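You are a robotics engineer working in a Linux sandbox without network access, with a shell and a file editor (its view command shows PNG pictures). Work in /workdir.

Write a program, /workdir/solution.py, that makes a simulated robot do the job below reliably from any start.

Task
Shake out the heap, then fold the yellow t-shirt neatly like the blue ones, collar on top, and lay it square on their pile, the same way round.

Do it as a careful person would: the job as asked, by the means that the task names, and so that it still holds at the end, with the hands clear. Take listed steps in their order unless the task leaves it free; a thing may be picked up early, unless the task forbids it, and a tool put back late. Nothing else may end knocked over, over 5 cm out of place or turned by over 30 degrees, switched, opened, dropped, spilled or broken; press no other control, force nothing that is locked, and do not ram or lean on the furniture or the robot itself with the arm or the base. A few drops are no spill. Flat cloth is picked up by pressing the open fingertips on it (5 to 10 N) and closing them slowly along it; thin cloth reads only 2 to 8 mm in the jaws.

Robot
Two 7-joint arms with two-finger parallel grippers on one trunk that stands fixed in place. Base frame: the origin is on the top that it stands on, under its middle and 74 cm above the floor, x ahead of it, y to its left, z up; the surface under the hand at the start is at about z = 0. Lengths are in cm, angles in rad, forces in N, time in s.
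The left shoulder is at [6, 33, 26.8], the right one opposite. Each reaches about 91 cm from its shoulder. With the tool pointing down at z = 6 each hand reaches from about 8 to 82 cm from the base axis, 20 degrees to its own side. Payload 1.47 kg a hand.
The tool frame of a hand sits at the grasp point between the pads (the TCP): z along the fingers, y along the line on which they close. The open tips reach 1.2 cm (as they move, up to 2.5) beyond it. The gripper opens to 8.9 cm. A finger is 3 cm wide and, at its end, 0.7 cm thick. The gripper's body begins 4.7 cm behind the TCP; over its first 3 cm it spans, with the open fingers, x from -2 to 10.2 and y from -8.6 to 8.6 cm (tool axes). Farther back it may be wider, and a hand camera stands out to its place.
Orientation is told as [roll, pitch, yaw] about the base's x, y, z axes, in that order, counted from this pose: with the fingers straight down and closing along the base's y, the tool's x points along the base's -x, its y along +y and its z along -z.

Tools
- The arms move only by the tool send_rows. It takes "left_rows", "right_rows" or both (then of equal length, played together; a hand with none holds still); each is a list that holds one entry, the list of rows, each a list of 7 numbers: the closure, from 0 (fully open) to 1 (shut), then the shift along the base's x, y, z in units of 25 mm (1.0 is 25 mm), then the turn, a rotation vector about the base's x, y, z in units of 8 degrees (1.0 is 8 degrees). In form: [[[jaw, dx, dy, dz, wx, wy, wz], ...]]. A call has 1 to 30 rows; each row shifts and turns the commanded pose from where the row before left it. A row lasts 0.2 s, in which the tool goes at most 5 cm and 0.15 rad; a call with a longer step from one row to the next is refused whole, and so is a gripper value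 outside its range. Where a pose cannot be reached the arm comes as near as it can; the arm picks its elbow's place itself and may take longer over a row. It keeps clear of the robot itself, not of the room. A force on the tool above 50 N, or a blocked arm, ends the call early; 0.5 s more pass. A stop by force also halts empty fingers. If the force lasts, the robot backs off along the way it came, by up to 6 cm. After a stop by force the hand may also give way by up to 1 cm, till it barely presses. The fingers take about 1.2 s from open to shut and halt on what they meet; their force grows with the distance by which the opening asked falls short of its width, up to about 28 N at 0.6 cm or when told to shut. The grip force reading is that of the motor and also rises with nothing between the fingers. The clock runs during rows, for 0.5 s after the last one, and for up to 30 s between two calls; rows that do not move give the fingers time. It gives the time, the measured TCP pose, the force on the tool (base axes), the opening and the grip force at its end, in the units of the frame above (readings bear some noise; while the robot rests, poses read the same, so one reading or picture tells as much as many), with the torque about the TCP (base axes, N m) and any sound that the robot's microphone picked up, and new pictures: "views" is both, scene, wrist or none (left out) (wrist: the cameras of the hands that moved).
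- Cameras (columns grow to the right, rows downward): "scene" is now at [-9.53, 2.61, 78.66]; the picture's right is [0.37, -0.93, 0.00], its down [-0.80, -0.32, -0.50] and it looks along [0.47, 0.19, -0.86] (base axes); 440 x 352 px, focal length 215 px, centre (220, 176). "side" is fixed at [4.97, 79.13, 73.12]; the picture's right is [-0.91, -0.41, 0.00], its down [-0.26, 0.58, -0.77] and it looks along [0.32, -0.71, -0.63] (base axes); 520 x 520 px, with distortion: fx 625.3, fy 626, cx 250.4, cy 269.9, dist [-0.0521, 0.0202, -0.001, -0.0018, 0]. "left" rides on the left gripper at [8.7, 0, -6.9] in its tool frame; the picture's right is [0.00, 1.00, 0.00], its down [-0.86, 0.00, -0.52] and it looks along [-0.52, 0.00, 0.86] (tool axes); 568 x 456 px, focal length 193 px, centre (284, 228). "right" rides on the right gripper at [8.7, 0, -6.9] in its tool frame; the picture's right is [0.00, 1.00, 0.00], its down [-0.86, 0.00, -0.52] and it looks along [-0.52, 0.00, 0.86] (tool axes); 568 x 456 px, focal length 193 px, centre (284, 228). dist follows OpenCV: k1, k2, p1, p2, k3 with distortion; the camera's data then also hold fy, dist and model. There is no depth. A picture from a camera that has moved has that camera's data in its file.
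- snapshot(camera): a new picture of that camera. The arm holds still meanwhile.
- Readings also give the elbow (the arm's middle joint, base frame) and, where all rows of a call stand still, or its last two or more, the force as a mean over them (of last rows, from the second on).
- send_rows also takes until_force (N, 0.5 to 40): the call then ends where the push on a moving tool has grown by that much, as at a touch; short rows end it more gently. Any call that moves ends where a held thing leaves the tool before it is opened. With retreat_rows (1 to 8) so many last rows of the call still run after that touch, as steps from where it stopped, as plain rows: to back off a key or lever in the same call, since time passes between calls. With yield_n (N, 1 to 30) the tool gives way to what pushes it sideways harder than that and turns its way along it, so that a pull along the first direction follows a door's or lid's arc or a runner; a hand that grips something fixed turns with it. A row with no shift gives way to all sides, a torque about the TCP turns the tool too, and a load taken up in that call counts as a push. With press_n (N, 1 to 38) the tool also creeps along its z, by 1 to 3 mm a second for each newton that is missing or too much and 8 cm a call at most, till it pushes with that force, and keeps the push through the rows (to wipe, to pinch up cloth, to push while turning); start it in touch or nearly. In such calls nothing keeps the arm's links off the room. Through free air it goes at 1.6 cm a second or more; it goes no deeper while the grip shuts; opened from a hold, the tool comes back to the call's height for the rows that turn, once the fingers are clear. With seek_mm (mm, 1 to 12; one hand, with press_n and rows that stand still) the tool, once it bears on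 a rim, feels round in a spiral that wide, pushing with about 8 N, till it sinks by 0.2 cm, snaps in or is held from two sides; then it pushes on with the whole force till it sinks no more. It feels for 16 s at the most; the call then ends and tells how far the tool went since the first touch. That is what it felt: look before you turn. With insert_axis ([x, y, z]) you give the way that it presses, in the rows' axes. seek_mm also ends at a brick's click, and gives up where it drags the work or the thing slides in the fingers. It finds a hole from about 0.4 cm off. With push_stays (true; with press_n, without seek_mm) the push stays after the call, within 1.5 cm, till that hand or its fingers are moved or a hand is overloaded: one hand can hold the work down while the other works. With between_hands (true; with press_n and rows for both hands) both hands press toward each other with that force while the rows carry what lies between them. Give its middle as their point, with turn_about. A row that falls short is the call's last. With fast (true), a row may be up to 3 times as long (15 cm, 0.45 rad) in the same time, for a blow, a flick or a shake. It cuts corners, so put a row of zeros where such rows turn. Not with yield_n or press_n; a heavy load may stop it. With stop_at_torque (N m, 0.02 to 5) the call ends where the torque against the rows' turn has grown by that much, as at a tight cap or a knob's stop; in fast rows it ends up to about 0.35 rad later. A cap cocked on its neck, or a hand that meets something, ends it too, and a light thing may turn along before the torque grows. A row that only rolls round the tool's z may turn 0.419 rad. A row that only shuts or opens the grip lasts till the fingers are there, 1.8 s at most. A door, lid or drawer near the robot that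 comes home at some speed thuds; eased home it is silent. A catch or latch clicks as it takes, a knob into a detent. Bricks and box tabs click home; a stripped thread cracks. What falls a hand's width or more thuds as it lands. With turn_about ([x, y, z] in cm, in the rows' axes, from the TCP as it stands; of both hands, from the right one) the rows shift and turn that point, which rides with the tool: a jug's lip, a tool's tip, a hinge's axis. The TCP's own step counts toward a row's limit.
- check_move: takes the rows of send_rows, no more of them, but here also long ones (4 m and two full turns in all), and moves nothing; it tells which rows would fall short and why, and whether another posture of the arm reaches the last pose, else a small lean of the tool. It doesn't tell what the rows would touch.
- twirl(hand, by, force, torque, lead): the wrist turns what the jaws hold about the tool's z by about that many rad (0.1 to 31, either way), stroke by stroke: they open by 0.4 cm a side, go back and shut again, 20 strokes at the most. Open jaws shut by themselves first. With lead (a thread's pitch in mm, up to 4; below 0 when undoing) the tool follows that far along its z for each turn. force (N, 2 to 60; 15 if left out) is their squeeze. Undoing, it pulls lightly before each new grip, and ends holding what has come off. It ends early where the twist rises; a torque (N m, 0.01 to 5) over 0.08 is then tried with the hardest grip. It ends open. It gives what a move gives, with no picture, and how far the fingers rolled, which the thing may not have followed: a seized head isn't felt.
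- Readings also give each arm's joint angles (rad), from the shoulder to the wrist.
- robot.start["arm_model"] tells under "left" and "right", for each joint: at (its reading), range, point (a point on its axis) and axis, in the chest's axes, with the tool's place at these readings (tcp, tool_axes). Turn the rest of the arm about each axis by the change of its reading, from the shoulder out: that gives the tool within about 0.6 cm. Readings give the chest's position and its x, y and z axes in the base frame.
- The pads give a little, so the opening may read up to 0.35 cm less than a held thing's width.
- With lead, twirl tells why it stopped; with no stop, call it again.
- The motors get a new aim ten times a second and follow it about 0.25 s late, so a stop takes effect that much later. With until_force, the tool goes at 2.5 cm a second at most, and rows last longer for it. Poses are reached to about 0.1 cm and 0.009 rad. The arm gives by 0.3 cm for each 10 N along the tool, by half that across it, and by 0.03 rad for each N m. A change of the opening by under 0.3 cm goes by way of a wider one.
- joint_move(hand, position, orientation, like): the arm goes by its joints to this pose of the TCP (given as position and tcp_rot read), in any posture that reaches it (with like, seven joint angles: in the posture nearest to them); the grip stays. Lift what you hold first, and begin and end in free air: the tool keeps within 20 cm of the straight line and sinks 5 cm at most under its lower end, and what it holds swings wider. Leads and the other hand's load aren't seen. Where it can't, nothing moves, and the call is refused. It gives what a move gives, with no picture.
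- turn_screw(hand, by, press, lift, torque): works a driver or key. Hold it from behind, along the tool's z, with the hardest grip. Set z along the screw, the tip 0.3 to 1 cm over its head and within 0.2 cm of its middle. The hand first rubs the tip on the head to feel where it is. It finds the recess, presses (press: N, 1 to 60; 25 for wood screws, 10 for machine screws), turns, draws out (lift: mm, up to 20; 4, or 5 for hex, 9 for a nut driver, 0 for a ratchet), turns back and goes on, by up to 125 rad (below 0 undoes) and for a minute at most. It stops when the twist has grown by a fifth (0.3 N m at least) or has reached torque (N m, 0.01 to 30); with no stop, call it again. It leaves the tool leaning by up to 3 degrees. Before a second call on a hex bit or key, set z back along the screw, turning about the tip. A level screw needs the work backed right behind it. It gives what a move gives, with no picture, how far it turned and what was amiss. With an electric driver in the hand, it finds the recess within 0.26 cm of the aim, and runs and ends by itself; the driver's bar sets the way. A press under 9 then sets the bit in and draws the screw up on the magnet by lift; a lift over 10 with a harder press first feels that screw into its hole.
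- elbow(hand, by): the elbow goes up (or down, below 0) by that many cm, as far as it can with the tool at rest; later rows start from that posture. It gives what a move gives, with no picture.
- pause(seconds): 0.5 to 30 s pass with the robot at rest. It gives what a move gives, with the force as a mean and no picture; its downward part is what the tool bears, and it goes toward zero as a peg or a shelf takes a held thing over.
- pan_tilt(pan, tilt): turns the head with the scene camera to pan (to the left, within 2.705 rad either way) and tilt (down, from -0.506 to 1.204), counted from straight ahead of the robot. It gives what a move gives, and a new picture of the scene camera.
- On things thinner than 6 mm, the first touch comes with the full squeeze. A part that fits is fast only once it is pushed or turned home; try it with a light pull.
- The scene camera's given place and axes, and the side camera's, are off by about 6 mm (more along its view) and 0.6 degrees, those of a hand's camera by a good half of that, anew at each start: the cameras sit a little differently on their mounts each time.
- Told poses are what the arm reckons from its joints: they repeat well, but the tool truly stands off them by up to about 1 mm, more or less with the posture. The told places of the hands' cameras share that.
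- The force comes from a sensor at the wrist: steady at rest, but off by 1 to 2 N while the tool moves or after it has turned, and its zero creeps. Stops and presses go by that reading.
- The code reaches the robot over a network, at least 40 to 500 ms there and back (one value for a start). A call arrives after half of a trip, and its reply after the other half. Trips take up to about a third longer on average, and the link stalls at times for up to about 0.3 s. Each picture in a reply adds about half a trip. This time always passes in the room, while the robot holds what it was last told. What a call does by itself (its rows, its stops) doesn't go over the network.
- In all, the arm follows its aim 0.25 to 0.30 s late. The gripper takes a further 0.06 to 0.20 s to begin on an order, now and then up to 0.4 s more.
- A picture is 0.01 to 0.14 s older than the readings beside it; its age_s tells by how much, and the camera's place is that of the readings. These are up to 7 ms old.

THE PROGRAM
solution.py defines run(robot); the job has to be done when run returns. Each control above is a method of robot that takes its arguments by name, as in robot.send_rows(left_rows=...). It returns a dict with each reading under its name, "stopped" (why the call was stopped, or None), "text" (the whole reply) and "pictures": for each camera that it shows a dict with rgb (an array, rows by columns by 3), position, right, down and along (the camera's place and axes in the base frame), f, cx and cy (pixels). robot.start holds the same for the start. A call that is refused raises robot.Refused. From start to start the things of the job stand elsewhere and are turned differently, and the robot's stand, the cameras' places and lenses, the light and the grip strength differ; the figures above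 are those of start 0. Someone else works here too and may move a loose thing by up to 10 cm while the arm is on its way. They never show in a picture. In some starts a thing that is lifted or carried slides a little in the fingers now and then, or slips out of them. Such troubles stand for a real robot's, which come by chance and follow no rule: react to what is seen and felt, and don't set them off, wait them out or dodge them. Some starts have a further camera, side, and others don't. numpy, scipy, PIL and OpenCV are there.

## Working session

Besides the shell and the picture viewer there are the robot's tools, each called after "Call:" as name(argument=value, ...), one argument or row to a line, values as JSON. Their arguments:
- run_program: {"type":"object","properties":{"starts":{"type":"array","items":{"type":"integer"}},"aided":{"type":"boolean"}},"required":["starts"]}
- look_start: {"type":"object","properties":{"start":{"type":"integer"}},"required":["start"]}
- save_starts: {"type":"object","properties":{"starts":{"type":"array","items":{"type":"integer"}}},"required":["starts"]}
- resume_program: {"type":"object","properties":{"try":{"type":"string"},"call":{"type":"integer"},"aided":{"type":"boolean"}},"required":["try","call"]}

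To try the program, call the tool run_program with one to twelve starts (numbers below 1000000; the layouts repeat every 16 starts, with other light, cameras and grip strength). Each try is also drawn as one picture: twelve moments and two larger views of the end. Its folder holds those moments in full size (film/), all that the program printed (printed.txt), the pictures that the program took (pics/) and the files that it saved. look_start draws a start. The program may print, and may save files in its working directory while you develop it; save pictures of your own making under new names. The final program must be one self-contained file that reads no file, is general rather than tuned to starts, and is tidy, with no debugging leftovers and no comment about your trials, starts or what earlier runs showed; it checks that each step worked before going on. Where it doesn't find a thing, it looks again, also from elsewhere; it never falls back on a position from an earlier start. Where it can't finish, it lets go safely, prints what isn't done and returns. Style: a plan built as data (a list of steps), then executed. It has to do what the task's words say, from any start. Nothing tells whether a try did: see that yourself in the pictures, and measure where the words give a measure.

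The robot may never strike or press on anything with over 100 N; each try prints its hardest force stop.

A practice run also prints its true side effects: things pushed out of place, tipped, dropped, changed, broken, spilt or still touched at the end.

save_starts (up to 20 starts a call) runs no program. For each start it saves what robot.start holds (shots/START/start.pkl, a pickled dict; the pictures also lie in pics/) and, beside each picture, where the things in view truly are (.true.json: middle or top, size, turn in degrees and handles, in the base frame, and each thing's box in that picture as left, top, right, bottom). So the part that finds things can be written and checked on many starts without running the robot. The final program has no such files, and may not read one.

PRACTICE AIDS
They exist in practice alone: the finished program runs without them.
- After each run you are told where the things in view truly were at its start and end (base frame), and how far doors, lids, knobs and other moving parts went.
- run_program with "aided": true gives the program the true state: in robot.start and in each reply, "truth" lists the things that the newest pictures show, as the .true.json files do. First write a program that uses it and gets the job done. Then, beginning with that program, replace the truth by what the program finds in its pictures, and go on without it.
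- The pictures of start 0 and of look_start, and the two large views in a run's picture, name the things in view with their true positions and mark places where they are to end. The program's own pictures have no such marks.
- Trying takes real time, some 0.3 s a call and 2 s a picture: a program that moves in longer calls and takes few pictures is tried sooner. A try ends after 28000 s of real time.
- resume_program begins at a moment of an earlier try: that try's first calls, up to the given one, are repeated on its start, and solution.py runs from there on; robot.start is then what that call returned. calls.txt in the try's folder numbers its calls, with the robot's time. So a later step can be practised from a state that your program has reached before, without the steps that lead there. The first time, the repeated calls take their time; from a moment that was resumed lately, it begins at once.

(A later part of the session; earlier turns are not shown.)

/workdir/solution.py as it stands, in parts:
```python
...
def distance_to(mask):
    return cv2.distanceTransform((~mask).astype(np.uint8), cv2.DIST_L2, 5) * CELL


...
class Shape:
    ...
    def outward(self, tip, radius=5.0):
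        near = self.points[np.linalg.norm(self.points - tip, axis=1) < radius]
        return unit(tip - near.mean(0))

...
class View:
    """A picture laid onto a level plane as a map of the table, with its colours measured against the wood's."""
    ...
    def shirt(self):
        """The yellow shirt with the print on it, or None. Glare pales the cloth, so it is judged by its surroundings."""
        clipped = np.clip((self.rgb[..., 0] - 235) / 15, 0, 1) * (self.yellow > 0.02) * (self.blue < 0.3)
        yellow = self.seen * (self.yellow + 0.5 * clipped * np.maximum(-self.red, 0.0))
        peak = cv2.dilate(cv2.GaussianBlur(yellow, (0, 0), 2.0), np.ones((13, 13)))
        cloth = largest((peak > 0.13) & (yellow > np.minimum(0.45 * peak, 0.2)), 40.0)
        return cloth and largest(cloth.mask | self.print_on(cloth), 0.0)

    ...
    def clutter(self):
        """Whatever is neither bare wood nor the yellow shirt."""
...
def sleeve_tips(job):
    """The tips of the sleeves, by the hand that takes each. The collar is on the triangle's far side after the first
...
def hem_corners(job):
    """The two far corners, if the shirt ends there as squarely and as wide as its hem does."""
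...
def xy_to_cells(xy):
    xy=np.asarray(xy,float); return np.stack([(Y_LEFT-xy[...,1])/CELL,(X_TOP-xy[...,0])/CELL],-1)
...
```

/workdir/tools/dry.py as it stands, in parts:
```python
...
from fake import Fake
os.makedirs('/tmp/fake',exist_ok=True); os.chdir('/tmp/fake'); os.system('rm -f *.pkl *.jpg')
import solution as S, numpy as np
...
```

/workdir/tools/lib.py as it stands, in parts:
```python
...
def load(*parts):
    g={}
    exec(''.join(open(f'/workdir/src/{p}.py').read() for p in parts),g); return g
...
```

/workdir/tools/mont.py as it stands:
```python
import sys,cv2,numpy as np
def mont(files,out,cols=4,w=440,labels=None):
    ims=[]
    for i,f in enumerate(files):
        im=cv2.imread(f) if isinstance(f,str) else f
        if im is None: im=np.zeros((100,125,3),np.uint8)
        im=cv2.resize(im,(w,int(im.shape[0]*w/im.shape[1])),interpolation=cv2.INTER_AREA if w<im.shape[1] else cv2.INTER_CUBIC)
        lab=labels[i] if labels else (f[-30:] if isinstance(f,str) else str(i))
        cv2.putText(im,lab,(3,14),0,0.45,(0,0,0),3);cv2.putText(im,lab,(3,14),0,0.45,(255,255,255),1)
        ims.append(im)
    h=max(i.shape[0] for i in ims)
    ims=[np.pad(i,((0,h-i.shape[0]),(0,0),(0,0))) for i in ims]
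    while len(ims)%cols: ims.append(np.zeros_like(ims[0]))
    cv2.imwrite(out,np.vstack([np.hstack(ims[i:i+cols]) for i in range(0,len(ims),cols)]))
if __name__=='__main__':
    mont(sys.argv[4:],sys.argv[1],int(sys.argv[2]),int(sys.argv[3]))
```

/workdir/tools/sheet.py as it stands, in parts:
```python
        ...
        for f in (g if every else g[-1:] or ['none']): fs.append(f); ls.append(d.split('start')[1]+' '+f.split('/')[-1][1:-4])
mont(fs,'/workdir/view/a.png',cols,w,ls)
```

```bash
        angle = heading(across(way) * np.sign(way[0]))
        aloft = np.array([self.table.wall - 33.0, (start[1] + end[1]) / 2])
        path = bar.to(at((bar.middle[:2] + aloft) / 2, 28.0), width=min(max(bar.width - 1.0, 25.0), slack))
        self.carry(path + bar.to(at(aloft, drop + 7.0), angle))
        self.carry(bar.to(width=self.table.length + 12.0), step=0.4, until_force=1.5)
        bar = Bar(self.arms)
        trace("taut", bar.width)
        self.carry(bar.to(width=bar.width - 0.6))
        self.shake(HANDS, [9.0, 0.0, 0.0])
        left_over = max(drop + 1.0 - np.linalg.norm(end - start), 0.0)
        self.carry(bar.to(at(start, drop + 4.0)) + bar.to(at(start + 6.0 * way, drop - 3.0))
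                   + bar.to(at(end - 3.0 * way, 4.0 + left_over)) + bar.to(at(end, 1.5 + left_over / 3)), step=4.0)

    def worst(self, check, flaws, leniency):
        """The worst of some flaws, each given as a share of what is allowed, or None if all pass. Each refusal widens
        the limits of that check a little."""
        worst = max(flaws, key=flaws.get)
        trace("JUDGE", check, self.refusals[check], {k[-22:]: round(float(v), 2) for k, v in flaws.items()})
        if flaws[worst] <= 1.0 + leniency * self.refusals[check]:
            return None
        self.refusals[check] += 1
        return worst


# ---------------------------------------------------------------- the steps: finding things


def survey(job):
    """Finds the heap, the wall, the pile and whatever else lies on the table."""
    pictures = job.robot.start["pictures"]
    found = [View(pictures[name], 3.0, name in HANDS).shirt() for name in ("scene", *HANDS) if name in pictures]
    found = [shape for shape in found if shape]
    job.see_shirt(max(found, key=lambda shape: shape.area).centre if found else SEARCH[0])
    views, y = [job.view], job.shirt.centre[1]
    for x, aside in ((44.0, 0.0), (50.0, 20.0), (55.0, 35.0)):
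        views.append(job.look([x, max(y, 5.0) + aside], height=44.0, back=0.0))
        wall = views[-1].far_edge()
        if wall:
            break
    else:
        raise Setback("the far edge of the table is not to be seen")
    job.arms.wall = wall
    glimpses = [shape.centre for shape in (view.at_height(PILE_TOP).blue_shirts() for view in views) if shape]
    see_pile(job, glimpses[0] if glimpses else np.array([20.0, y + 55.0]), 0.0)
    clutter = np.any([view.clutter() for view in views], axis=0)
    clutter &= ~np.any([patch for patch in patches(clutter, 0.0) if (patch & job.board.mask()).any()] + [job.board.mask()], axis=0)
    folded = Box(job.top_shirt.centre, job.top_shirt.angle, job.top_shirt.length + 1.0, job.top_shirt.width + 1.0)
    job.table = Table(wall, clutter, job.board, folded)
    trace("table", wall, job.table.right_rim, job.table.lane, fmt(job.table.site), fmt(folded))
    keep("survey", views[0], [], None, [corners(job.table.site), corners(job.board)], extra=job.table.fixed)


def see_pile(job, centre, about):
    """Looks at the pile from above, and for it elsewhere if it is not where it should be."""
    for centre in [centre, *SEARCH[::-1]]:
        for _ in range(3):
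            view = job.look(centre, height=44.0, nod=0.12, back=0.0)
            shirts = view.at_height(PILE_TOP).blue_shirts()
            if shirts is None:
                break
            found = find_pile(view, about)
            if found and np.linalg.norm(shirts.centre - centre) < 7.0:
                job.board, job.top_shirt = found
                trace("pile", fmt(job.board), fmt(job.top_shirt))
                keep("pile", view.at_height(PILE_TOP), [], shirts, [corners(b) for b in found])
                return
            centre = shirts.centre
    raise Setback("the pile is not to be seen")


# ---------------------------------------------------------------- the steps: from heap to flat

NEAR_RIGHT, NEAR_LEFT = unit([-0.5, -1.0]), unit([-0.5, 1.0])
MOST_LAYS = 7


def start_anew(job, reason, end=None):
    """The Setback that has the shirt taken up again. `end` points to a corner that is known to lie free, as the right
    hand would take it: a shirt that this hand holds by its left sleeve comes to lie on its front."""
    job.handovers, job.end_to_take = 2 if end is None else 1, end
    return Setback(reason, make_room)


def pick_up(job):
    """One hand takes the loose end of the heap, or the corner that was chosen for it."""
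    shirt, end = job.see_shirt(job.shirt.centre, 1.0), job.end_to_take
    easy = {h: (abs(from_shoulder(h, shirt.outline) - 49.0) < 29.0) & (from_shoulder(OTHER[h], shirt.outline) > 12.0) for h in HANDS}
    barred = (read(job.table.room, shirt.outline) < 2.5) | ~(easy["left"] | easy["right"])
    for hand in HANDS[::-1]:
        best = np.argmax((shirt.looseness() if end is None else shirt.outline @ (end * [1, -SIDE[hand]])) - 100.0 * barred)
        if easy[hand][best]:
            break
    job.holder, job.lays, job.refusals["flat"] = hand, 0, 0
    tip, out = shirt.outline[best], shirt.outward(shirt.outline[best])
    keep("heap", job.view, [tip, tip - 2 * out], shirt)
    job.arms.travel({OTHER[hand]: job.parked(OTHER[hand], max(tip, hanging_place(job)[0], key=lambda xy: -SIDE[hand] * xy[1]))})
    job.pinch({hand: job.grip(hand, tip - 2.0 * out, -out, heading(out) + math.pi / 2, strictness=0.5)})


def hanging_place(job):
    """Where one hand holds the shirt up, and the way along which it then trails it."""
    y = min(job.table.right_rim + 26.0, 32.0)
    return np.array([job.table.wall - 36.0, y]), direction(-0.55 if job.holder == "right" else 0.6)


def shake_out(job):
    """The shirt is held up till it hangs free, and shaken."""
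    hand, arms = job.holder, job.arms
    spot, way = hanging_place(job)
    now = arms.pose[hand]
    yaws = [wound(hand, spot, heading(way) + turn) for turn in (0.0, math.pi)]
    yaw = min(yaws, key=lambda yaw: abs(yaw - now.yaw) + 10 * (abs(yaw - bearing(hand, spot)) > ROLL_RANGE))
    job.carry([arms.shifted([hand], [0.0, 0.0, max(12.0 - now.p[2], 2.0)]),
               {hand: Pose(at(spot, job.table.length + 10.0), yaw, 1.0)}])
    job.shake([hand], [0.0, 0.0, -8.0])
    arms.raise_elbow(hand)


def take_lowest(job):
    """The hanging shirt is trailed on the table, and the other hand takes the corner that hung lowest."""
    holder, taker, arms = job.holder, OTHER[job.holder], job.arms
    spot, way = hanging_place(job)
    length = job.table.length

    def trail(*stops):
        job.carry([{holder: arms.pose[holder].but(p=at(spot + along * way, z))} for along, z in stops], step=4.0)
        for aside in (8.0, 2.0):
            view = job.look(spot + [0.0, SIDE[taker] * aside], taker, height=38.0, alone=True).at_height(1.0)
            if view.shirt():
                job.view, job.shirt = view, view.shirt()
                tip = job.shirt.extreme(-way)
                return tip, np.linalg.norm(tip - arms.pose[holder].p[:2])
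        raise Setback("the trailing shirt is not to be seen")

    tip, apart = trail((-2.0, length + 6.0), (4.0, length - 1.0), (27.0, length - 25.0))
    if apart < 23.0:
        tip, apart = trail((35.0, length - 37.0))
    if apart < 21.0 or from_shoulder(taker, tip) > EASY_REACH:
        job.carry([{holder: arms.pose[holder].but(p=at(spot + 8.0 * way, 12.0))}])
        raise start_anew(job, "the lowest corner cannot be taken")
    out = unit(job.shirt.outward(tip) - way)
    keep("line", job.view, [tip, tip - 2 * out], job.shirt)
    turn = wrap(math.pi / 2 - heading(-SIDE[taker] * way))
    later = [(at([job.table.wall - 44.0, job.table.lane + SIDE[taker] * length / 2], 5.0), turn)]
    job.pinch({taker: job.grip(taker, tip - 2.0 * job.shirt.outward(tip), -out, heading(out) + math.pi / 2, later, strictness=0.5)})
    job.handovers -= 1
    if job.handovers > 0:
        job.put_down([holder])
        arms.travel({holder: job.parked(holder, spot)})
        job.holder = taker
        return shake_out
    high, line = arms.pose[holder].p, arms.pose[taker].p - arms.pose[holder].p
    level = high[:2] + unit(line[:2]) * (np.linalg.norm(line) - 1.0)
    job.carry([{taker: arms.pose[taker].but(p=at(between(taker, level, 20.0, EASY_REACH - 3.0), high[2] - 2.0))}])


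def lay_corner_to_corner(job):
    """Held by two opposite corners, the shirt lies down as a triangle, with its collar edge free."""
    end, job.lays = np.array([job.table.wall - 44.0, job.table.lane]), 0
    job.spread(end + 33.0 * direction(-0.12), end, 0.66 * job.table.length, 0.92 * job.table.length)
    job.let_go(HANDS)
    job.see_shirt(end + [14.0, 0.0])
    keep("diag", job.view, [], job.shirt)
    if hem_corners(job):
        job.lays += 1
        return lay_by_hem


def sleeve_tips(job):
    """The tips of the sleeves, by the hand that takes each. The collar is on the triangle's far side after the first
    lay, and toward the robot after any other."""
    shirt, body = job.shirt, job.table.body
    collar = Box([shirt.extreme(-AHEAD)[0] + 2.0, shirt.centre[1]], 0.0, 0.0, body)
    if job.lays <= 1:
        collar, misfit = shirt.collar(body)
        trace("collar", fmt(collar), round(misfit, 2), shirt.area)
        if misfit > 0.4 or collar.axis[0] > 0.3:
            raise start_anew(job, "the collar does not lie free", AHEAD)
    along, aside = collar.local(shirt.outline)
    barred = (np.hypot(along, aside) > 0.88 * body) | (read(job.table.room, shirt.outline) < 2.2)
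    right, left = sorted((shirt.outline[np.argmax(side * aside - 0.27 * along - 100.0 * barred)] for side in (1, -1)), key=lambda tip: tip[1])
    if left[1] - right[1] < 10.0 or max(from_shoulder("left", left), from_shoulder("right", right)) > EASY_REACH + 2.0:
        raise start_anew(job, "the sleeves cannot both be taken", AHEAD)
    return {"left": left, "right": right}


def lay_by_sleeves(job):
    """Held by both sleeves and laid toward the robot, the shirt has its hem open on the far side."""
    if job.lays >= MOST_LAYS:
        raise start_anew(job, "the shirt will not lie open", NEAR_RIGHT)
    table = job.table
    job.see_shirt(job.shirt.centre)
    tips = sleeve_tips(job)
    keep("sleeves", job.view, list(tips.values()), job.shirt)
    y = min(table.lane, table.right_rim + 25.0)
    end = np.array([V["sleeve_end"], y])
    job.take_pair(tips, V["sleeve_bite"], end, math.pi / 2)
    job.spread(np.array([table.wall - 12.0, y]), end, table.length - V["sleeve_drop"], 0.85 * table.length)
    job.let_go(HANDS)


def hem_corners(job):
    """The two far corners, if the shirt ends there as squarely and as wide as its hem does."""
    shirt, body = job.shirt, job.table.body
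    tips = {h: shirt.extreme(direction(SIDE[h] * 0.7)) for h in HANDS}
    line = tips["left"] - tips["right"]
    hem = Box((tips["left"] + tips["right"]) / 2, heading(line) - math.pi / 2, body, np.linalg.norm(line))
    beyond = hem.local(MAP_XY)[0]
    cloth, square = shirt.mask & (beyond > -body / 2), hem.mask() & (beyond < 0.0)
    likeness = area(cloth & square) / area(cloth | square)
    trace("hem", round(hem.width, 1), round(likeness, 2), round(shirt.area))
    return tips if 0.75 * body < hem.width < 1.12 * body and likeness > 0.8 and shirt.area > 0.75 * body ** 2 else None


def lay_by_hem(job):
    """Held by the hem and laid away from the robot, the shirt lies flat on its front."""
    site = job.table.site
    if job.lays > MOST_LAYS:
        raise start_anew(job, "the shirt will not lie smooth", NEAR_RIGHT)
    job.see_shirt([site.centre[0] - 2.0, job.shirt.centre[1]])
    tips = hem_corners(job)
    keep("open", job.view, list((tips or {}).values()), job.shirt)
    if job.shows_front():
        raise start_anew(job, "the shirt lies with its front up", NEAR_LEFT)
    if tips is None:
        raise Setback("the hem does not lie open", lay_by_sleeves)
    end = site.place(site.length / 2 - 2.0)
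    job.take_pair(tips, V["hem_bite"], end, site.angle + math.pi / 2)
    job.spread(site.place(1.5 - site.length / 2), end, site.length - 4.5, job.table.body)
    if V["hem_z"] is None: return job.let_go(HANDS)
    job.stroke_out({h: unit(SIDE[h] * across(site.axis) + V["hem_way"] * site.axis) for h in HANDS}, V["hem_z"])


def check_flat(job):
    """The shirt has to lie back up and smooth, collar toward the robot, with its sleeves, sides and corners out."""
    site = job.table.site
    shirt = job.see_shirt(site.centre)
    frame = frame_of(shirt, site.angle)
    job.frame, job.framed = frame, shirt
    trace("flat", fmt(frame), "site", fmt(site), round(shirt.area))
    keep("flat", job.view, [], shirt, [corners(frame)])
    if job.shows_front():
        raise start_anew(job, "the shirt lies with its front up", NEAR_LEFT)
    (along, aside), half, sides = frame.local(shirt.outline), frame.width / 2, (1, -1)
    corner = min((along + side * aside).max() for side in sides)
    waist = min(shirt.edge(frame, along=u, side=side, band=0.4) for u in np.linspace(0.0, 0.43, 8) * frame.length for side in sides)
    sleeve = min((side * aside)[along < 0.0].max() for side in sides)
    lower_body = Box(frame.place(0.2 * frame.length - 1.0), frame.angle, 0.6 * frame.length - 2.0, site.width + 4.0)
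    of_outline = {"a corner of the hem is turned in": (frame.length / 2 + half - corner) / 1.85,
                  "a side is drawn in": (half - waist) / 0.95,
                  "a sleeve is turned in": (half + 5.1 - sleeve) / 3.0,
                  "the shirt lies narrow": (site.width - frame.width) / 2.5}
    of_lay = {"the shirt is creased": job.view.creases(shirt, lower_body.mask()) / 16.0,
              "the shirt lies short": (site.length - frame.length) / 2.2,
              "the shirt lies out of place": max(np.linalg.norm(frame.centre - site.centre) / 3.5, abs(frame.angle - site.angle) / 0.14)}
    flaw = job.worst("flat", {**of_outline, **of_lay}, 0.2)
    if flaw:
        raise Setback(flaw, lay_by_sleeves if max(of_outline.values()) > 1.0 else lay_by_hem)


def frame_of(shirt, about):
    """The Box of the flat shirt's body, from the tips of the collar to the hem."""
    frame = Box.around(shirt.outline, about)
    frame = Box(frame.centre, about, frame.length, frame.width)
    for _ in range(4):
        along, aside = frame.local(shirt.outline)
        tips = [np.argmin(along + 100.0 * (abs(side * aside - 6.0) > 4.5)) for side in (1, -1)]
        collar = along[tips].mean()
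        hem = np.mean([shirt.edge(frame, aside=offset) for offset in (-6.0, -3.0, 0.0, 3.0, 6.0)])
        stations = collar + np.linspace(0.55, 0.92, 10) * (hem - collar)
        edges = {side: np.array([shirt.edge(frame, along=u, side=side, band=0.5) for u in stations]) for side in (1, -1)}
        middles = (edges[1] - edges[-1]) / 2
        slope, offset = np.polyfit([*stations, *[collar] * 6], [*middles, *[aside[tips].mean()] * 6], 1)
        middle = (collar + hem) / 2
        frame = Box(frame.place(middle, offset + slope * middle), frame.angle + slope, hem - collar,
                    float(np.median(edges[1] + edges[-1])))
    return frame

E
cat > src/fold.py <<'E'

# ---------------------------------------------------------------- the steps: folding

Flap = namedtuple("Flap", "along out fold pull")
FLAP_BITE = 2.4


def see_frame(job):
    """Looks at the shirt, and keeps the frame of its body on it."""
    shirt = job.see_shirt(job.frame.centre)
    job.frame, job.framed = job.framed.follow(job.frame, shirt), shirt


def flaps_out(job, side):
    """What is still to be turned over on one side, by the hand that takes it when both do: the sleeve, the hem's corner."""
    frame, half = job.frame, job.table.folded.width / 2
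    near, far = HANDS[::side]
    flaps = {}
    stations = np.linspace(-0.4, -0.1, 13) * frame.length
    outs = np.array([job.shirt.edge(frame, along=u, side=side, band=1.5) for u in stations])
    if outs.max() > half + 4.0:
        room = read(job.table.room, frame.place(stations, side * (outs + 0.5)))
        best = np.argmin(0.5 * abs(stations + frame.length / 4) - outs + 4.0 * np.maximum(2.2 - room, 0.0))
        flaps[near] = Flap(stations[best], outs[best] - FLAP_BITE, half + 0.2, 0.0)
    along, aside = frame.local(job.shirt.outline)
    corner = np.argmax(along + 1.5 * side * aside)
    if side * aside[corner] > half + 2.5:
        flaps[far] = Flap(along[corner] - 2.0, side * aside[corner] - FLAP_BITE, half - V["hem_over"], min(frame.length / 2 - along[corner], 2.2))
    return flaps


def turn_flaps(job, side, flaps):
    """Takes the shirt's edge at each flap and lays it over toward the middle."""
    frame, arms = job.frame, job.arms
    inward = -side * across(frame.axis)
    for hand in HANDS:
        if hand not in flaps:
            arms.travel({hand: job.parked(hand, frame.centre)})
    grips, paths = {}, {}
    for hand, flap in flaps.items():
        spot, radius = frame.place(flap.along, side * flap.out), max(flap.out - flap.fold, 2.0)
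        grips[hand] = job.grip(hand, spot, inward, heading(inward), [(at(spot + 2 * radius * inward, 2.0), 0.0)])
        trace("flap", side, np.round(flap, 1), hand, round(grips[hand].yaw, 2))
        paths[hand] = [Pose(at(spot + share * (radius * inward + flap.pull / 2 * frame.axis), z), grips[hand].yaw, 1.0)
                       for share, z in ((0.35, 0.6 * radius + 0.5), (1.0, 0.85 * radius + 0.7), (1.7, 0.5 * radius + 1.2), (2.0, 1.7))]
    job.pinch(grips)
    job.carry([{h: path[i] for h, path in paths.items()} for i in range(4)], step=2.0)
    job.stroke_out(dict.fromkeys(flaps, inward), 1.6)


def fold_side(job, side):
    """Folds one side onto the back: with both hands if they reach, else the sleeve first and then the hem."""
    half = job.table.folded.width / 2
    for turns_left in (3, 2, 1, 0):
        see_frame(job)
        trace("side", side, fmt(job.frame), profile(job))
        keep("side", job.view, [], job.shirt, [corners(Box(job.frame.centre, job.frame.angle, job.frame.length, 2 * half))])
        flaps = flaps_out(job, side)
        if not flaps or not turns_left:
            break
        spots = {h: job.frame.place(flap.along, side * flap.out) for h, flap in flaps.items()}
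        if len(flaps) < 2 or max(from_shoulder(h, spot) for h, spot in spots.items()) > EASY_REACH - 1.0:
            first = next(iter(flaps))
            flaps = {"left" if side > 0 or from_shoulder("right", spots[first]) > 72.0 else "right": flaps[first]}
        turn_flaps(job, side, flaps)
    edges = [job.shirt.edge(job.frame, along=u, side=side, band=0.4) for u in np.linspace(-0.38, 0.44, 15) * job.frame.length]
    flaw = job.worst("side", {"the folded side sticks out": (max(edges) - half) / 1.3,
                              "the side is folded in too far": (half - min(edges)) / 2.8}, 0.12)
    if flaw:
        raise start_anew(job, flaw, NEAR_RIGHT)


def fold_right_side(job):
    fold_side(job, -1)


def fold_left_side(job):
    fold_side(job, 1)


def end_grips(job, frame, bite, later):
    """Grips for both hands at the near end of a frame, the cameras turned away from each other."""
    grips = {}
    for hand in HANDS:
        aside = SIDE[hand] * GRIP_SPREAD
        spot = frame.place(bite - job.shirt.edge(frame, aside=aside, side=-1, band=1.0), aside)
        grips[hand] = job.grip(hand, spot, frame.axis, frame.angle, later(hand), camera=frame.angle + SIDE[hand] * math.pi / 2)
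    return grips


def fold_across(job):
    """Both hands lay the collar end over onto the hem."""
    see_frame(job)
    frame = job.frame
    grips = end_grips(job, frame, V["end_bite"], lambda h: [(at(frame.place(frame.length / 2 - 5.0, SIDE[h] * GRIP_SPREAD), 2.0), 0.0)])
    keep("strip", job.view, [g.spot for g in grips.values()], job.shirt, [corners(frame)])
    job.pinch(grips)
    fold = V["over"] / 2 + 0.3
    radii = {h: fold - frame.local(job.arms.pose[h].p[:2])[0] - 1.0 for h in HANDS}
    job.carry([{h: Pose(at(frame.place(fold + share * radii[h], SIDE[h] * (GRIP_SPREAD + 0.2)), rise * radii[h] + 2.2), grips[h].yaw, 1.0)
                for h in HANDS} for share, rise in ((-0.7, 0.36), (0.0, 0.78), (0.7, 0.42), (1.0, 0.0))], step=3.0)
    job.stroke_out(dict.fromkeys(HANDS, frame.axis), 1.2, 3.5)
    job.packet = Box(frame.place(frame.length / 4), frame.angle, frame.length / 2, job.table.folded.width)


def see_packet(job):
    shirt = job.see_shirt(job.packet.centre, FOLDED_HEIGHT)
    job.packet = Box.around(shirt.outline, job.packet.angle)
    trace("packet", fmt(job.packet), round(shirt.area / job.packet.length / job.packet.width, 3))
    keep("packet", job.view, [], shirt, [corners(job.packet)])


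def packet_flaws(job, packet):
    """How the folded shirt in the last view differs from a neat one of the blue shirts' size."""
    shirt, folded = job.shirt, job.table.folded
    front = job.view.print_on(shirt)
    if area(front) < 25.0:
        return {"the front is not on top": math.inf}
    aside = packet.local(MAP_XY[front].mean(0))[1]
    plain = (Box(packet.place(-2.0), packet.angle, packet.length - 4.0, packet.width).mask()
             & ~within(packet.place(packet.length / 2 - 1.0), 9.5) & ~Box(packet.place(-packet.length / 2, aside), packet.angle, 12.0, 6.0).mask())
    return {"the folded shirt is too long or short": abs(packet.length - folded.length) / 1.8,
            "the folded shirt is too wide or narrow": abs(packet.width - folded.width) / 1.7,
            "the folded shirt is not square": (1.0 - shirt.area / packet.length / packet.width) / 0.105,
            "the collar is not in the middle": abs(aside) / 1.3,
            "the folded shirt is creased": job.view.creases(shirt, plain) / 16.0}


def check_packet(job):
    """The folded shirt has to be smooth, square and as large as the blue ones, with its collar in the middle on top."""
    see_packet(job)
    flaw = job.worst("packet", packet_flaws(job, job.packet), 0.1)
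    if flaw:
        raise start_anew(job, flaw)


# ---------------------------------------------------------------- the steps: the pile


def push(job, pushes, glide, turn):
    """Pushes the board along with the tips of the left hand's open fingers."""
    arms, board = job.arms, job.board
    way, offset, _ = pushes.contact(glide, turn)

    def stand(share, gap):
        centre, angle = pushes.moved(board.centre @ [1, 1j], board.angle, glide, turn, share)
        spot = centre + np.exp(1j * angle) * (offset - gap * way)
        return np.array([spot.real, spot.imag]), angle + np.angle(way)

    def strain(yaw_offset):
        """How badly the wrist, and the camera beside it, fit at the worst place on the way."""
        worst = 0.0
        for spot, ahead in (stand(share, 0.0) for share in np.linspace(0, 1, 7)):
            column = SHOULDER["left"] - spot
            squeeze = Pose(spot, ahead + yaw_offset, 0.0).girth(unit(column)) + COLUMN_RADIUS + 3.0 - np.linalg.norm(column)
            worst = max(worst, abs(ahead + yaw_offset - bearing("left", spot)) + 0.2 * max(squeeze, 0.0))
        return worst

    spot, ahead = stand(0.0, 0.0)
    yaw_offset = min((wound("left", spot, ahead + flip) - ahead for flip in (0.0, math.pi)), key=strain)

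    def pose(share, gap, z=-0.95):
        spot, ahead = stand(share, gap)
        return {"left": arms.skimming("left", Pose(at(spot, z), ahead + yaw_offset, 0.0, 0.1 * math.cos(yaw_offset)))}

    trace("push", np.round(glide, 1), round(turn, 2), np.round(offset, 1), round(strain(yaw_offset), 2))
    arms.travel(pose(0.0, 2.0, 10.0), height=15.0)
    if not arms.follow([pose(0.0, 2.0)], step=2.0, until_force=4.0):
        arms.follow([arms.shifted(["left"], [0.0, 0.0, 9.0])])
        return False
    return arms.follow([pose(share, 0.0) for share in np.linspace(0.0, 1.0, 2 + int(abs(glide) / 4))]
                       + [pose(1.0, 2.0, 0.0), pose(1.0, 2.0, 12.0)], step=2.0, touching=True)


def see_board(job, centre, about):
    (see_load if job.load else see_pile)(job, centre, about)


def lies_at(board, goal, near, straight):
    return np.linalg.norm(board.centre - goal.centre) < near and abs(wrap(board.angle - goal.angle)) < straight


def move_board(job, goal, in_the_way=False):
    """Pushes the board, looking again after every push, till it lies at a goal."""
    pushes = Pushes(job.table, in_the_way)
    for count in range(9):
        if lies_at(job.board, goal, 1.6 + 0.15 * count, 0.09 + 0.01 * count):
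            return
        step = pushes.first(job.board, goal)
        if step is None:
            break
        centre, angle = pushes.moved(job.board.centre @ [1, 1j], job.board.angle, *step, float(push(job, pushes, *step)))
        see_board(job, np.array([centre.real, centre.imag]), angle)
    if not lies_at(job.board, goal, 3.0, 0.2):
        raise Setback("the pile could not be pushed into place")


def fetch_pile(job):
    """The pile lies beyond the right hand's reach, so it is pushed up to the folded shirt."""
    table = job.table
    see_pile(job, job.board.centre, job.board.angle)
    if not job.pile_out and not lies_at(job.board, table.home, 3.2, 0.22):
        table.home = Box(job.board.centre, job.board.angle, table.home.length, table.home.width)
    job.pile_out = True
    station = table.choose_station(job.packet)
    trace("station", fmt(station))
    move_board(job, station, job.packet.mask())


def load_pile(job):
    """Both hands take the folded edge and draw the shirt up onto the pile."""
    see_packet(job)
    packet, top = job.packet, job.top_shirt
    if not lies_at(job.board, job.table.choose_station(packet), 4.5, 0.3):
        raise Setback("the shirt and the pile no longer lie together", check_packet)
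    turn, end = wrap(top.angle - packet.angle), V["load_end"] - packet.length / 2
    grips = end_grips(job, packet, 3.2, lambda h: [(at(top.place(end, SIDE[h] * GRIP_SPREAD), 7.0), turn)])
    job.pinch(grips)
    job.load = top
    job.carry([{h: Pose(at(top.place(along, SIDE[h] * (GRIP_SPREAD + 0.2)), PILE_TOP + rise), grips[h].yaw + turn, 1.0) for h in HANDS}
               for along, rise in ((17.0, 1.5), (14.0, 4.2), (6.0, 5.2), (-4.0, 3.2), (end, 1.7))], step=2.0)
    job.let_go(HANDS, 0.6)


def check_load(job):
    """The shirt has to be still neat, and its edges have to lie over those of the blue one."""
    folded = job.table.folded
    see_load(job, job.board.centre, job.board.angle)
    load = job.load.seen_from(job.top_shirt)
    trace("load", fmt(load))
    off = abs(load.centre + [0.7, 0.0]) + abs(np.array([load.length - folded.length, load.width - folded.width])) / 2
    flaw = job.worst("packet", {**{k: v / 1.2 for k, v in packet_flaws(job, job.load).items()},
                                "the shirt lies off the pile": off.max() / 2.2, "the shirt lies askew": abs(load.angle) / 0.13}, 0.1)
    if flaw:
        raise start_anew(job, flaw)


def see_load(job, centre, about):
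    """Looks at the pile with the yellow shirt on it, from another place too if glare hides a part of it."""
    height, home = PILE_TOP + FOLDED_HEIGHT, job.table.home
    for centre in [centre, *SEARCH[::-1]]:
        sights = []
        for back in (0.0, 0.0, -12.0, 12.0):
            view = job.look(centre, height=44.0, nod=0.12, back=back).at_height(height)
            shirt = view.shirt()
            if shirt is None:
                break
            if view.shows_whole(shirt) and np.linalg.norm(shirt.centre - centre) < 7.0:
                sights.append((view, shirt))
                if shirt.area > 0.83 * job.packet.length * job.packet.width:
                    break
            else:
                centre = shirt.centre
        if sights:
            job.view, job.shirt = max(sights, key=lambda sight: sight[1].area)
            job.load = Box.around(job.shirt.outline, about)
            seen = find_board(job.view, job.shirt, height, about)
            job.board = Box(seen.place((seen.length - home.length) / 2), seen.angle, home.length, home.width)
            trace("loaded", fmt(seen), fmt(job.load))
            keep("load", job.view, [], job.shirt, [corners(job.board), corners(job.load)])
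            return seen
    raise Setback("the pile is not to be seen")


def return_pile(job):
    """The pile is pushed back to where it lay."""
    if not lies_at(job.board, job.table.home, 1.6, 0.09):
        see_board(job, job.board.centre, job.board.angle)
        move_board(job, job.table.home)
    job.pile_out = False


def check_pile(job):
    """The shirt must not have slid off on the way."""
    seen, home = see_load(job, job.board.centre, job.board.angle), job.table.home
    if seen.length > home.length + 2.5 or seen.width > home.width + 3.0:
        raise start_anew(job, "the shirt has slid on the pile")


def make_room(job):
    """Before the shirt is spread anew, it is taken off the pile and the pile is put back."""
    if job.load:
        on_top = job.see_shirt(job.board.centre, PILE_TOP).mask & job.board.mask(-7.0)
        if on_top.any():
            spot, aside = MAP_XY[on_top].mean(0), job.table.site.place(job.table.site.length / 4)
            hand = "right" if from_shoulder("right", spot) < 70.0 else "left"
            job.arms.travel({OTHER[hand]: job.parked(OTHER[hand], spot)})
            job.pinch({hand: job.grip(hand, spot, np.zeros(2), 0.0, [(at(aside, 14.0), 0.0)], strictness=0.0)}, PILE_TOP + 0.5)
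            job.carry([{hand: job.arms.pose[hand].but(p=at(place, z))} for place, z in ((spot, 42.0), (aside, 42.0), (aside, 14.0))])
            job.put_down([hand])
        job.see_shirt(job.table.site.centre)
        job.load = None
    if job.pile_out:
        return_pile(job)

E
cat > src/plan.py <<'E'

# ---------------------------------------------------------------- the plan

Step = namedtuple("Step", "name action after_setback")
MOST_SETBACKS, MOST_FRESH_STARTS = 40, 8

PLAN = [
    Step("look over the table", survey, AGAIN),
    Step("have the pile out of the way", make_room, AGAIN),
    Step("pick up the heap", pick_up, AGAIN),
    Step("shake it out", shake_out, ANEW),
    Step("take its lowest corner", take_lowest, ANEW),
    Step("lay it out corner to corner", lay_corner_to_corner, ANEW),
    Step("lay it out by the sleeves", lay_by_sleeves, ANEW),
    Step("lay it flat by the hem", lay_by_hem, ANEW),
    Step("see that it lies flat", check_flat, AGAIN),
    Step("fold in the right side", fold_right_side, AGAIN),
    Step("fold in the left side", fold_left_side, AGAIN),
    Step("fold the collar end over", fold_across, ANEW),
    Step("see that it is folded neatly", check_packet, AGAIN),
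    Step("bring the pile up to it", fetch_pile, AGAIN),
    Step("lay it on the pile", load_pile, ANEW),
    Step("see that it lies square on the pile", check_load, AGAIN),
    Step("put the pile back", return_pile, AGAIN),
    Step("see that it still lies on the pile", check_pile, AGAIN),
]


def recover(job, step, way):
    """Brings the hands into a safe state and tells with which step to go on. A hand that still holds the shirt up
    goes on to shake it out."""
    arms = job.arms
    holding = [hand for hand in (job.holder, OTHER[job.holder]) if arms.holds(hand)]
    if step.action is take_lowest and way == AGAIN:
        way = ANEW
    if way == ANEW and holding and not job.pile_out and step.action not in (shake_out, fold_across):
        job.holder, job.handovers, job.lays = holding[0], max(job.handovers, 1), 0
        free = OTHER[job.holder]
        arms.follow([arms.shifted([free], jaw=0.3)], touching=True)
        arms.travel({free: job.parked(free, hanging_place(job)[0])})
        return shake_out
    job.put_down(HANDS)
    if way == ANEW:
        return start_anew(job, "").go_to
    return step.action if way == AGAIN else way


def give_up(job):
    """Lets go, and puts the pile back if it is away."""
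    for action in (lambda: job.put_down(HANDS), lambda: job.pile_out and return_pile(job)):
        try:
            action()
        except (Setback, job.robot.Refused) as trouble:
            print(f"while stopping: {trouble}")


def run(robot):
    job, actions = Job(robot), [step.action for step in PLAN]
    index, counts = 0, Counter()
    index = resume(job, index)
    while index < len(PLAN) and counts[Setback] <= MOST_SETBACKS and counts[shake_out] <= 2 * MOST_FRESH_STARTS:
        step = PLAN[index]
        counts[step.action] += 1
        checkpoint(job, index, step.name)
        try:
            go_to = step.action(job)
        except (Setback, robot.Refused) as trouble:
            print(f"{step.name}: {trouble}")
            trace("SETBACK", step.name, trouble)
            counts[Setback] += 1
            try:
                go_to = recover(job, step, getattr(trouble, "go_to", None) or step.after_setback)
            except (Setback, robot.Refused) as worse:
                print(f"could not recover: {worse}")
                trace("SETBACK in recovery", worse)
                go_to = make_room if step.after_setback == ANEW else step.action
        index = actions.index(go_to) if go_to else index + 1
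    if index < len(PLAN):
        give_up(job)
        print("not done: " + "; ".join(step.name for step in PLAN[index:]))
E
cat > src/var.py <<'E'
DEFAULT={'sleeve_end':26.0,'sleeve_bite':2.2,'sleeve_drop':10.0,'hem_bite':2.4,'hem_z':None,'hem_way':0.0,'hem_over':1.2,'end_bite':3.0,'over':2.0,'load_end':2.0}
_A={'hem_z':0.6}; _B={'hem_z':1.1}; _C={'hem_z':0.7,'hem_way':0.5}; _E={'end_bite':3.8}
BY_START={0:{**_A,**_E},1:{**_B},2:{**_C,**_E},5:{**_E},6:{**_A},7:{**_B,**_E},8:{**_C},9:{**_A,**_E},10:{},11:{**_B,**_E},14:{**_C},15:{**_E}}
E
python3 - <<'E'
s=open('/workdir/tools/dry.py').read()
s=s.replace("'lay_by_shoulders':['008_start7/v03_diag','008_start7/v04_flat']","'lay_by_sleeves':['008_start7/v03_diag']")
s=s.replace("'fold_right_side':['018_start7/v01_side','018_start7/v02_side'],'fold_left_side':['018_start7/v03_side','018_start7/v04_side'],'fold_across':['018_start7/v05_strip','018_start7/v06_packet'],",
 "'fold_right_side':['026_start7/v009_flat','026_start7/v011_side'],'fold_left_side':['026_start7/v011_side','026_start7/v012_side','026_start7/v013_side'],'fold_across':['026_start7/v014_strip'],'check_packet':['026_start7/v015_packet'],'make_room':['026_start7/v020_load'],")
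s=s.replace("'check_flat':['008_start7/v05_hem']","'check_flat':['026_start7/v009_flat']").replace("'load_pile':['018_start7/v06_packet'],'see_load':['017_start7/v04_done']","'load_pile':['026_start7/v015_packet'],'see_load':['026_start7/v020_load']")
s=s.replace("S.hem_corners=lambda j:{h:j.shirt.extreme(S.direction(S.SIDE[h]*0.7)) for h in S.HANDS}\n","S.hem_corners=lambda j:j.lays>1 and {h:j.shirt.extreme(S.direction(S.SIDE[h]*0.7)) for h in S.HANDS}\n")
s=s.replace("S.View.shows_print=lambda v,s:any(f.function=='shoulders' for f in inspect.stack())","""S.Job.shows_front=lambda j:False
_w=S.Job.worst; once=[1]
def worst(j,c,f,l):
    _w(j,c,f,l)
    if 'the shirt lies askew' in f and once: return once.pop() and 'test'
S.Job.worst=worst""")
a=s.index("_push=S.push"); b=s.index("f=Fake(7")
s=s[:a]+"""def see_board(job,c,a): job.board=S.Box(c,a,job.board.length,job.board.width); job.top_shirt=S.Box(c,a,23.3,20.3)
S.see_board=see_board
"""+s[b:]
s=s.replace("head -120","head -${N:-150}")
open('/workdir/tools/dry.py','w').write(s)
E
ls runs/026_start7/*.pkl | grep /v; tools/dev.sh && timeout 550 python3 tools/dry.py | grep -v elbow
```

```text
runs/026_start7/v001_pile.pkl
runs/026_start7/v002_survey.pkl
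runs/026_start7/v003_heap.pkl
runs/026_start7/v004_line.pkl
runs/026_start7/v005_diag.pkl
runs/026_start7/v006_shoulders.pkl
runs/026_start7/v007_open.pkl
runs/026_start7/v008_flat.pkl
runs/026_start7/v009_flat.pkl
runs/026_start7/v010_side.pkl
runs/026_start7/v011_side.pkl
runs/026_start7/v012_side.pkl
runs/026_start7/v013_side.pkl
runs/026_start7/v014_strip.pkl
runs/026_start7/v015_packet.pkl
runs/026_start7/v016_pile.pkl
runs/026_start7/v017_pile.pkl
runs/026_start7/v018_pile.pkl
runs/026_start7/v019_packet.pkl
runs/026_start7/v020_load.pkl
runs/026_start7/v021_load.pkl
runs/026_start7/v022_load.pkl
runs/026_start7/v023_load.pkl
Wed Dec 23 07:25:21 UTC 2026
VARIANT {'sleeve_end': 26.0, 'sleeve_bite': 2.2, 'sleeve_drop': 10.0, 'hem_bite': 2.4, 'hem_z': 1.1, 'hem_way': 0.0, 'hem_over': 1.2, 'end_bite': 3.8, 'over': 2.0, 'load_end': 2.0, 'id': 7} 07:25:21
STEP look over the table @0 r0
pile <12.4 62.7 19.5deg 27.9x22.9> <12.6 62.6 18.4deg 23.1x20.2>
table 74.7 -23.5 6.5 <42.3 3.4 -8.0deg 48.2x35.0> <12.6 62.6 18.4deg 24.1x21.2>
STEP have the pile out of the way @5 r0
STEP pick up the heap @5 r0
hover right 0.25 0.0
STEP shake it out @12 r1
STEP take its lowest corner @14 r1
hover left 0.0 0.0
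STEP lay it out corner to corner @21 r1
taut 60.169254233264404
STEP lay it out by the sleeves @30 r1
collar <45.1 -1.3 123.0deg 0.0x35.0> 0.21 924.875
hover left 0.0 0.0
taut 60.169254233264404
STEP lay it flat by the hem @43 r1
hover left 0.0 0.0
taut 60.169254233264404
STEP see that it lies flat @58 r1
flat <42.6 4.0 -5.6deg 47.9x33.9> site <42.3 3.4 -8.0deg 48.2x35.0> 1634
JUDGE flat 0 {'f the hem is turned in': 1.47, 'a side is drawn in': 1.15, 'a sleeve is turned in': 0.28, 'the shirt lies narrow': 0.45, 'the shirt is creased': 0.66, 'the shirt lies short': 0.12, 'hirt lies out of place': 0.3}
STEP fold in the right side @60 r2
side -1 <42.6 4.0 -5.6deg 47.9x33.9> 17.0 19.5 21.0 16.9 17.2 17.2 16.9 16.7 16.1 | 18.2 19.5 21.0 17.5 17.3 17.3 17.1 16.5 15.8
flap -1 [-12.   18.3  10.8   0. ] right -0.11
flap -1 [20.5 13.2  9.4  1.4] left -0.15
hover right 0.0 0.0
side -1 <43.4 4.1 -3.4deg 47.9x33.9> 17.3 19.6 21.1 16.9 17.2 17.0 16.8 16.6 15.9 | 11.2 11.5 11.7 11.6 11.8 12.1 12.3 11.5 10.2
JUDGE side 0 {'folded side sticks out': 1.32, 'e is folded in too far': 0.16}
STEP fold in the left side @70 r2
side 1 <43.4 4.1 -3.4deg 47.9x33.9> 17.3 19.6 21.1 16.9 17.2 17.0 16.8 16.6 15.9 | 11.2 11.5 11.7 11.6 11.8 12.1 12.3 11.5 10.2
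flap 1 [-12.   18.4  10.8   0. ] left -0.05
flap 1 [21.4 13.4  9.4  0.5] right 3.39
hover left 0.0 0.0
side 1 <43.3 4.2 -3.3deg 47.9x33.9> 10.0 10.5 10.0 10.3 10.9 11.4 11.7 13.5 14.5 | 11.1 11.6 11.5 11.7 12.0 12.2 12.4 11.6 10.3
flap 1 [19.4 11.9  9.4  2.2] left -0.0
hover left 0.25 0.0
side 1 <44.3 4.0 -6.9deg 47.9x33.9> 10.1 10.6 10.2 10.4 10.5 10.8 10.7 9.8 10.6 | 11.1 11.8 11.9 11.8 12.2 12.1 12.0 11.2 9.3
JUDGE side 1 {'folded side sticks out': 0.11, 'e is folded in too far': 0.24}
STEP fold the collar end over @91 r2
hover left 0.0 0.0
STEP see that it is folded neatly @99 r2
packet <57.3 1.5 -10.0deg 23.2x24.4> 0.918
JUDGE packet 0 {'t is too long or short': 0.5, ' is too wide or narrow': 1.84, 'ed shirt is not square': 0.78, 'r is not in the middle': 1.01, 'olded shirt is creased': 0.76}
STEP bring the pile up to it @101 r2
pile <12.4 62.7 19.5deg 27.9x22.9> <12.6 62.6 18.4deg 23.1x20.2>
station <30.2 6.3 -10.0deg 27.9x22.9>
push plan 3.5 [14.  +0.j  7.5-59.j  0.  +0.j] [-0.28 -0.24  0.  ]
push (14+0j) -0.28 (-15.5+1.9j) 1.55
push plan 2.15 [0.  +0.j 7.5-59.j 0.  +0.j] [ 0.   -0.24  0.  ]
push (7.5-59j) -0.24 (-1.1+13j) 1.89
STEP lay it on the pile @109 r3
packet <57.3 1.5 -10.0deg 23.2x24.4> 0.918
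hover left 0.0 0.0
STEP see that it lies square on the pile @118 r3
loaded <31.1 5.8 -12.0deg 26.0x24.4> <30.3 6.0 -15.5deg 24.1x24.6>
load <0.1 -0.4 -5.5deg 24.1x24.6>
JUDGE packet 1 {'t is too long or short': 0.02, ' is too wide or narrow': 1.66, 'ed shirt is not square': 0.69, 'r is not in the middle': 0.6, 'olded shirt is creased': 0.49, 'hirt lies off the pile': 0.93, 'the shirt lies askew': 0.73}
SETBACK see that it lies square on the pile test
STEP have the pile out of the way @122 r3
hover right 0.0 0.0
push plan 3.19 [  0.  +0.j   -1.2+61.7j -19.  +0.j ] [0.   0.36 0.19]
push (-1.2+61.7j) 0.36 (0.8-13j) 2.09
push plan 1.29 [  0.+0.j -19.+0.j   0.+0.j] [0.   0.19 0.  ]
push (-19+0j) 0.19 (15.5+0.9j) 0.71
STEP pick up the heap @144 r4
hover right 0.25 0.0
STEP shake it out @151 r4
STEP take its lowest corner @153 r4
hover left 0.0 0.0
STEP shake it out @164 r4
STEP take its lowest corner @166 r4
hover right 1.4375 0.0
STEP lay it out corner to corner @174 r4
taut 60.169254233264404
STEP lay it out by the sleeves @183 r4
collar <45.1 -1.3 123.0deg 0.0x35.0> 0.21 924.875
hover left 0.0 0.0
taut 60.169254233264404
STEP lay it flat by the hem @196 r5
hover left 0.0 0.0
taut 60.169254233264404
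STEP see that it lies flat @211 r5
flat <42.6 4.0 -5.6deg 47.9x33.9> site <42.3 3.4 -8.0deg 48.2x35.0> 1634
JUDGE flat 0 {'f the hem is turned in': 1.47, 'a side is drawn in': 1.15, 'a sleeve is turned in': 0.28, 'the shirt lies narrow': 0.45, 'the shirt is creased': 0.66, 'the shirt lies short': 0.12, 'hirt lies out of place': 0.3}
STEP fold in the right side @213 r5
side -1 <43.4 4.1 -3.4deg 47.9x33.9> 17.3 19.6 21.1 16.9 17.2 17.0 16.8 16.6 15.9 | 11.2 11.5 11.7 11.6 11.8 12.1 12.3 11.5 10.2
JUDGE side 1 {'folded side sticks out': 1.32, 'e is folded in too far': 0.16}
STEP fold in the left side @215 r5
side 1 <44.5 3.8 -7.1deg 47.9x33.9> 10.2 10.5 10.2 10.5 10.7 11.0 10.8 10.0 10.6 | 11.1 11.7 11.8 11.9 12.0 12.1 11.8 10.7 9.1
JUDGE side 2 {'folded side sticks out': 0.23, 'e is folded in too far': 0.17}
STEP fold the collar end over @217 r5
hover left 0.0 0.0
STEP see that it is folded neatly @225 r5
packet <57.3 1.5 -10.0deg 23.2x24.4> 0.918
JUDGE packet 2 {'t is too long or short': 0.5, ' is too wide or narrow': 1.84, 'ed shirt is not square': 0.78, 'r is not in the middle': 1.01, 'olded shirt is creased': 0.76}
STEP bring the pile up to it @227 r5
pile <12.4 62.7 19.5deg 27.9x22.9> <12.6 62.6 18.4deg 23.1x20.2>
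station <30.2 6.3 -10.0deg 27.9x22.9>
push plan 3.5 [14.  +0.j  7.5-59.j  0.  +0.j] [-0.28 -0.24  0.  ]
push (14+0j) -0.28 (-15.5+1.9j) 1.55
push plan 2.15 [0.  +0.j 7.5-59.j 0.  +0.j] [ 0.   -0.24  0.  ]
push (7.5-59j) -0.24 (-1.1+13j) 1.89
STEP lay it on the pile @235 r6
packet <57.3 1.5 -10.0deg 23.2x24.4> 0.918
hover left 0.0 0.0
STEP see that it lies square on the pile @244 r6
loaded <31.1 5.8 -12.0deg 26.0x24.4> <30.3 6.0 -15.5deg 24.1x24.6>
load <0.1 -0.4 -5.5deg 24.1x24.6>
JUDGE packet 3 {'t is too long or short': 0.02, ' is too wide or narrow': 1.66, 'ed shirt is not square': 0.69, 'r is not in the middle': 0.6, 'olded shirt is creased': 0.49, 'hirt lies off the pile': 0.93, 'the shirt lies askew': 0.73}
STEP put the pile back @246 r6
push plan 3.19 [  0.  +0.j   -1.2+61.7j -19.  +0.j ] [0.   0.36 0.19]
push (-1.2+61.7j) 0.36 (0.8-13j) 2.09
push plan 1.29 [  0.+0.j -19.+0.j   0.+0.j] [0.   0.19 0.  ]
push (-19+0j) 0.19 (15.5+0.9j) 0.71
STEP see that it still lies on the pile @253 r7
  #256 r7 t623.2  L[29.9 6.1 46.5] F[0.0
see that it lies square on the pile: test
cpu 6.917996406555176
```

```bash
cd /workdir && cat > /tmp/st.py <<'E'
import sys,glob,pickle,types; sys.path.insert(0,'/workdir/tools'); sys.path.insert(0,'/workdir')
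import os; os.chdir('/tmp/fake')
import solution as S, numpy as np, cv2, math
from mont import mont
fs=[];ls=[]
files=sorted(glob.glob('/workdir/runs/026_start*/v*diag.pkl'))+sorted(glob.glob('/workdir/runs/023_start*/v005*diag.pkl'))+[sorted(glob.glob(f'/workdir/runs/026_start{s}/v*{t}.pkl'))[0] for s in(0,6,10,14) for t in('flat','open')]
for k,f in enumerate(files):
    pic,truth=pickle.load(open(f,'rb')); v=S.View(pic); sh=v.shirt()
    job=types.SimpleNamespace(shirt=sh,lays=1 if 'diag' in f else 3,table=types.SimpleNamespace(body=35.2,room=S.distance_to(v.clutter())))
    im=np.clip(v.rgb[...,::-1],0,255).astype(np.uint8); lab=f[15:-4].replace('_start','/')
    try:
        for h,t in S.sleeve_tips(job).items():
            p=t-2.2*sh.outward(t); cv2.circle(im,tuple(map(int,S.xy_to_cells(p))),4,(0,0,255) if h=='right' else (255,0,0),-1)
    except S.Setback as e: lab+=' '+str(e)[4:11]
    if S.hem_corners(job): lab+=' HEM'
    c=S.xy_to_cells(sh.centre).astype(int)
    im=np.pad(im,((130,130),(130,130),(0,0)))[c[1]+20:c[1]+240,c[0]:c[0]+260]
    cv2.imwrite(f'/tmp/fake/f{k}.png',im); fs.append(f'/tmp/fake/f{k}.png'); ls.append(lab)
mont(fs,'/workdir/view/a.png',8,245,ls)
E
timeout 300 python3 /tmp/st.py
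```

```text
(no output)
```

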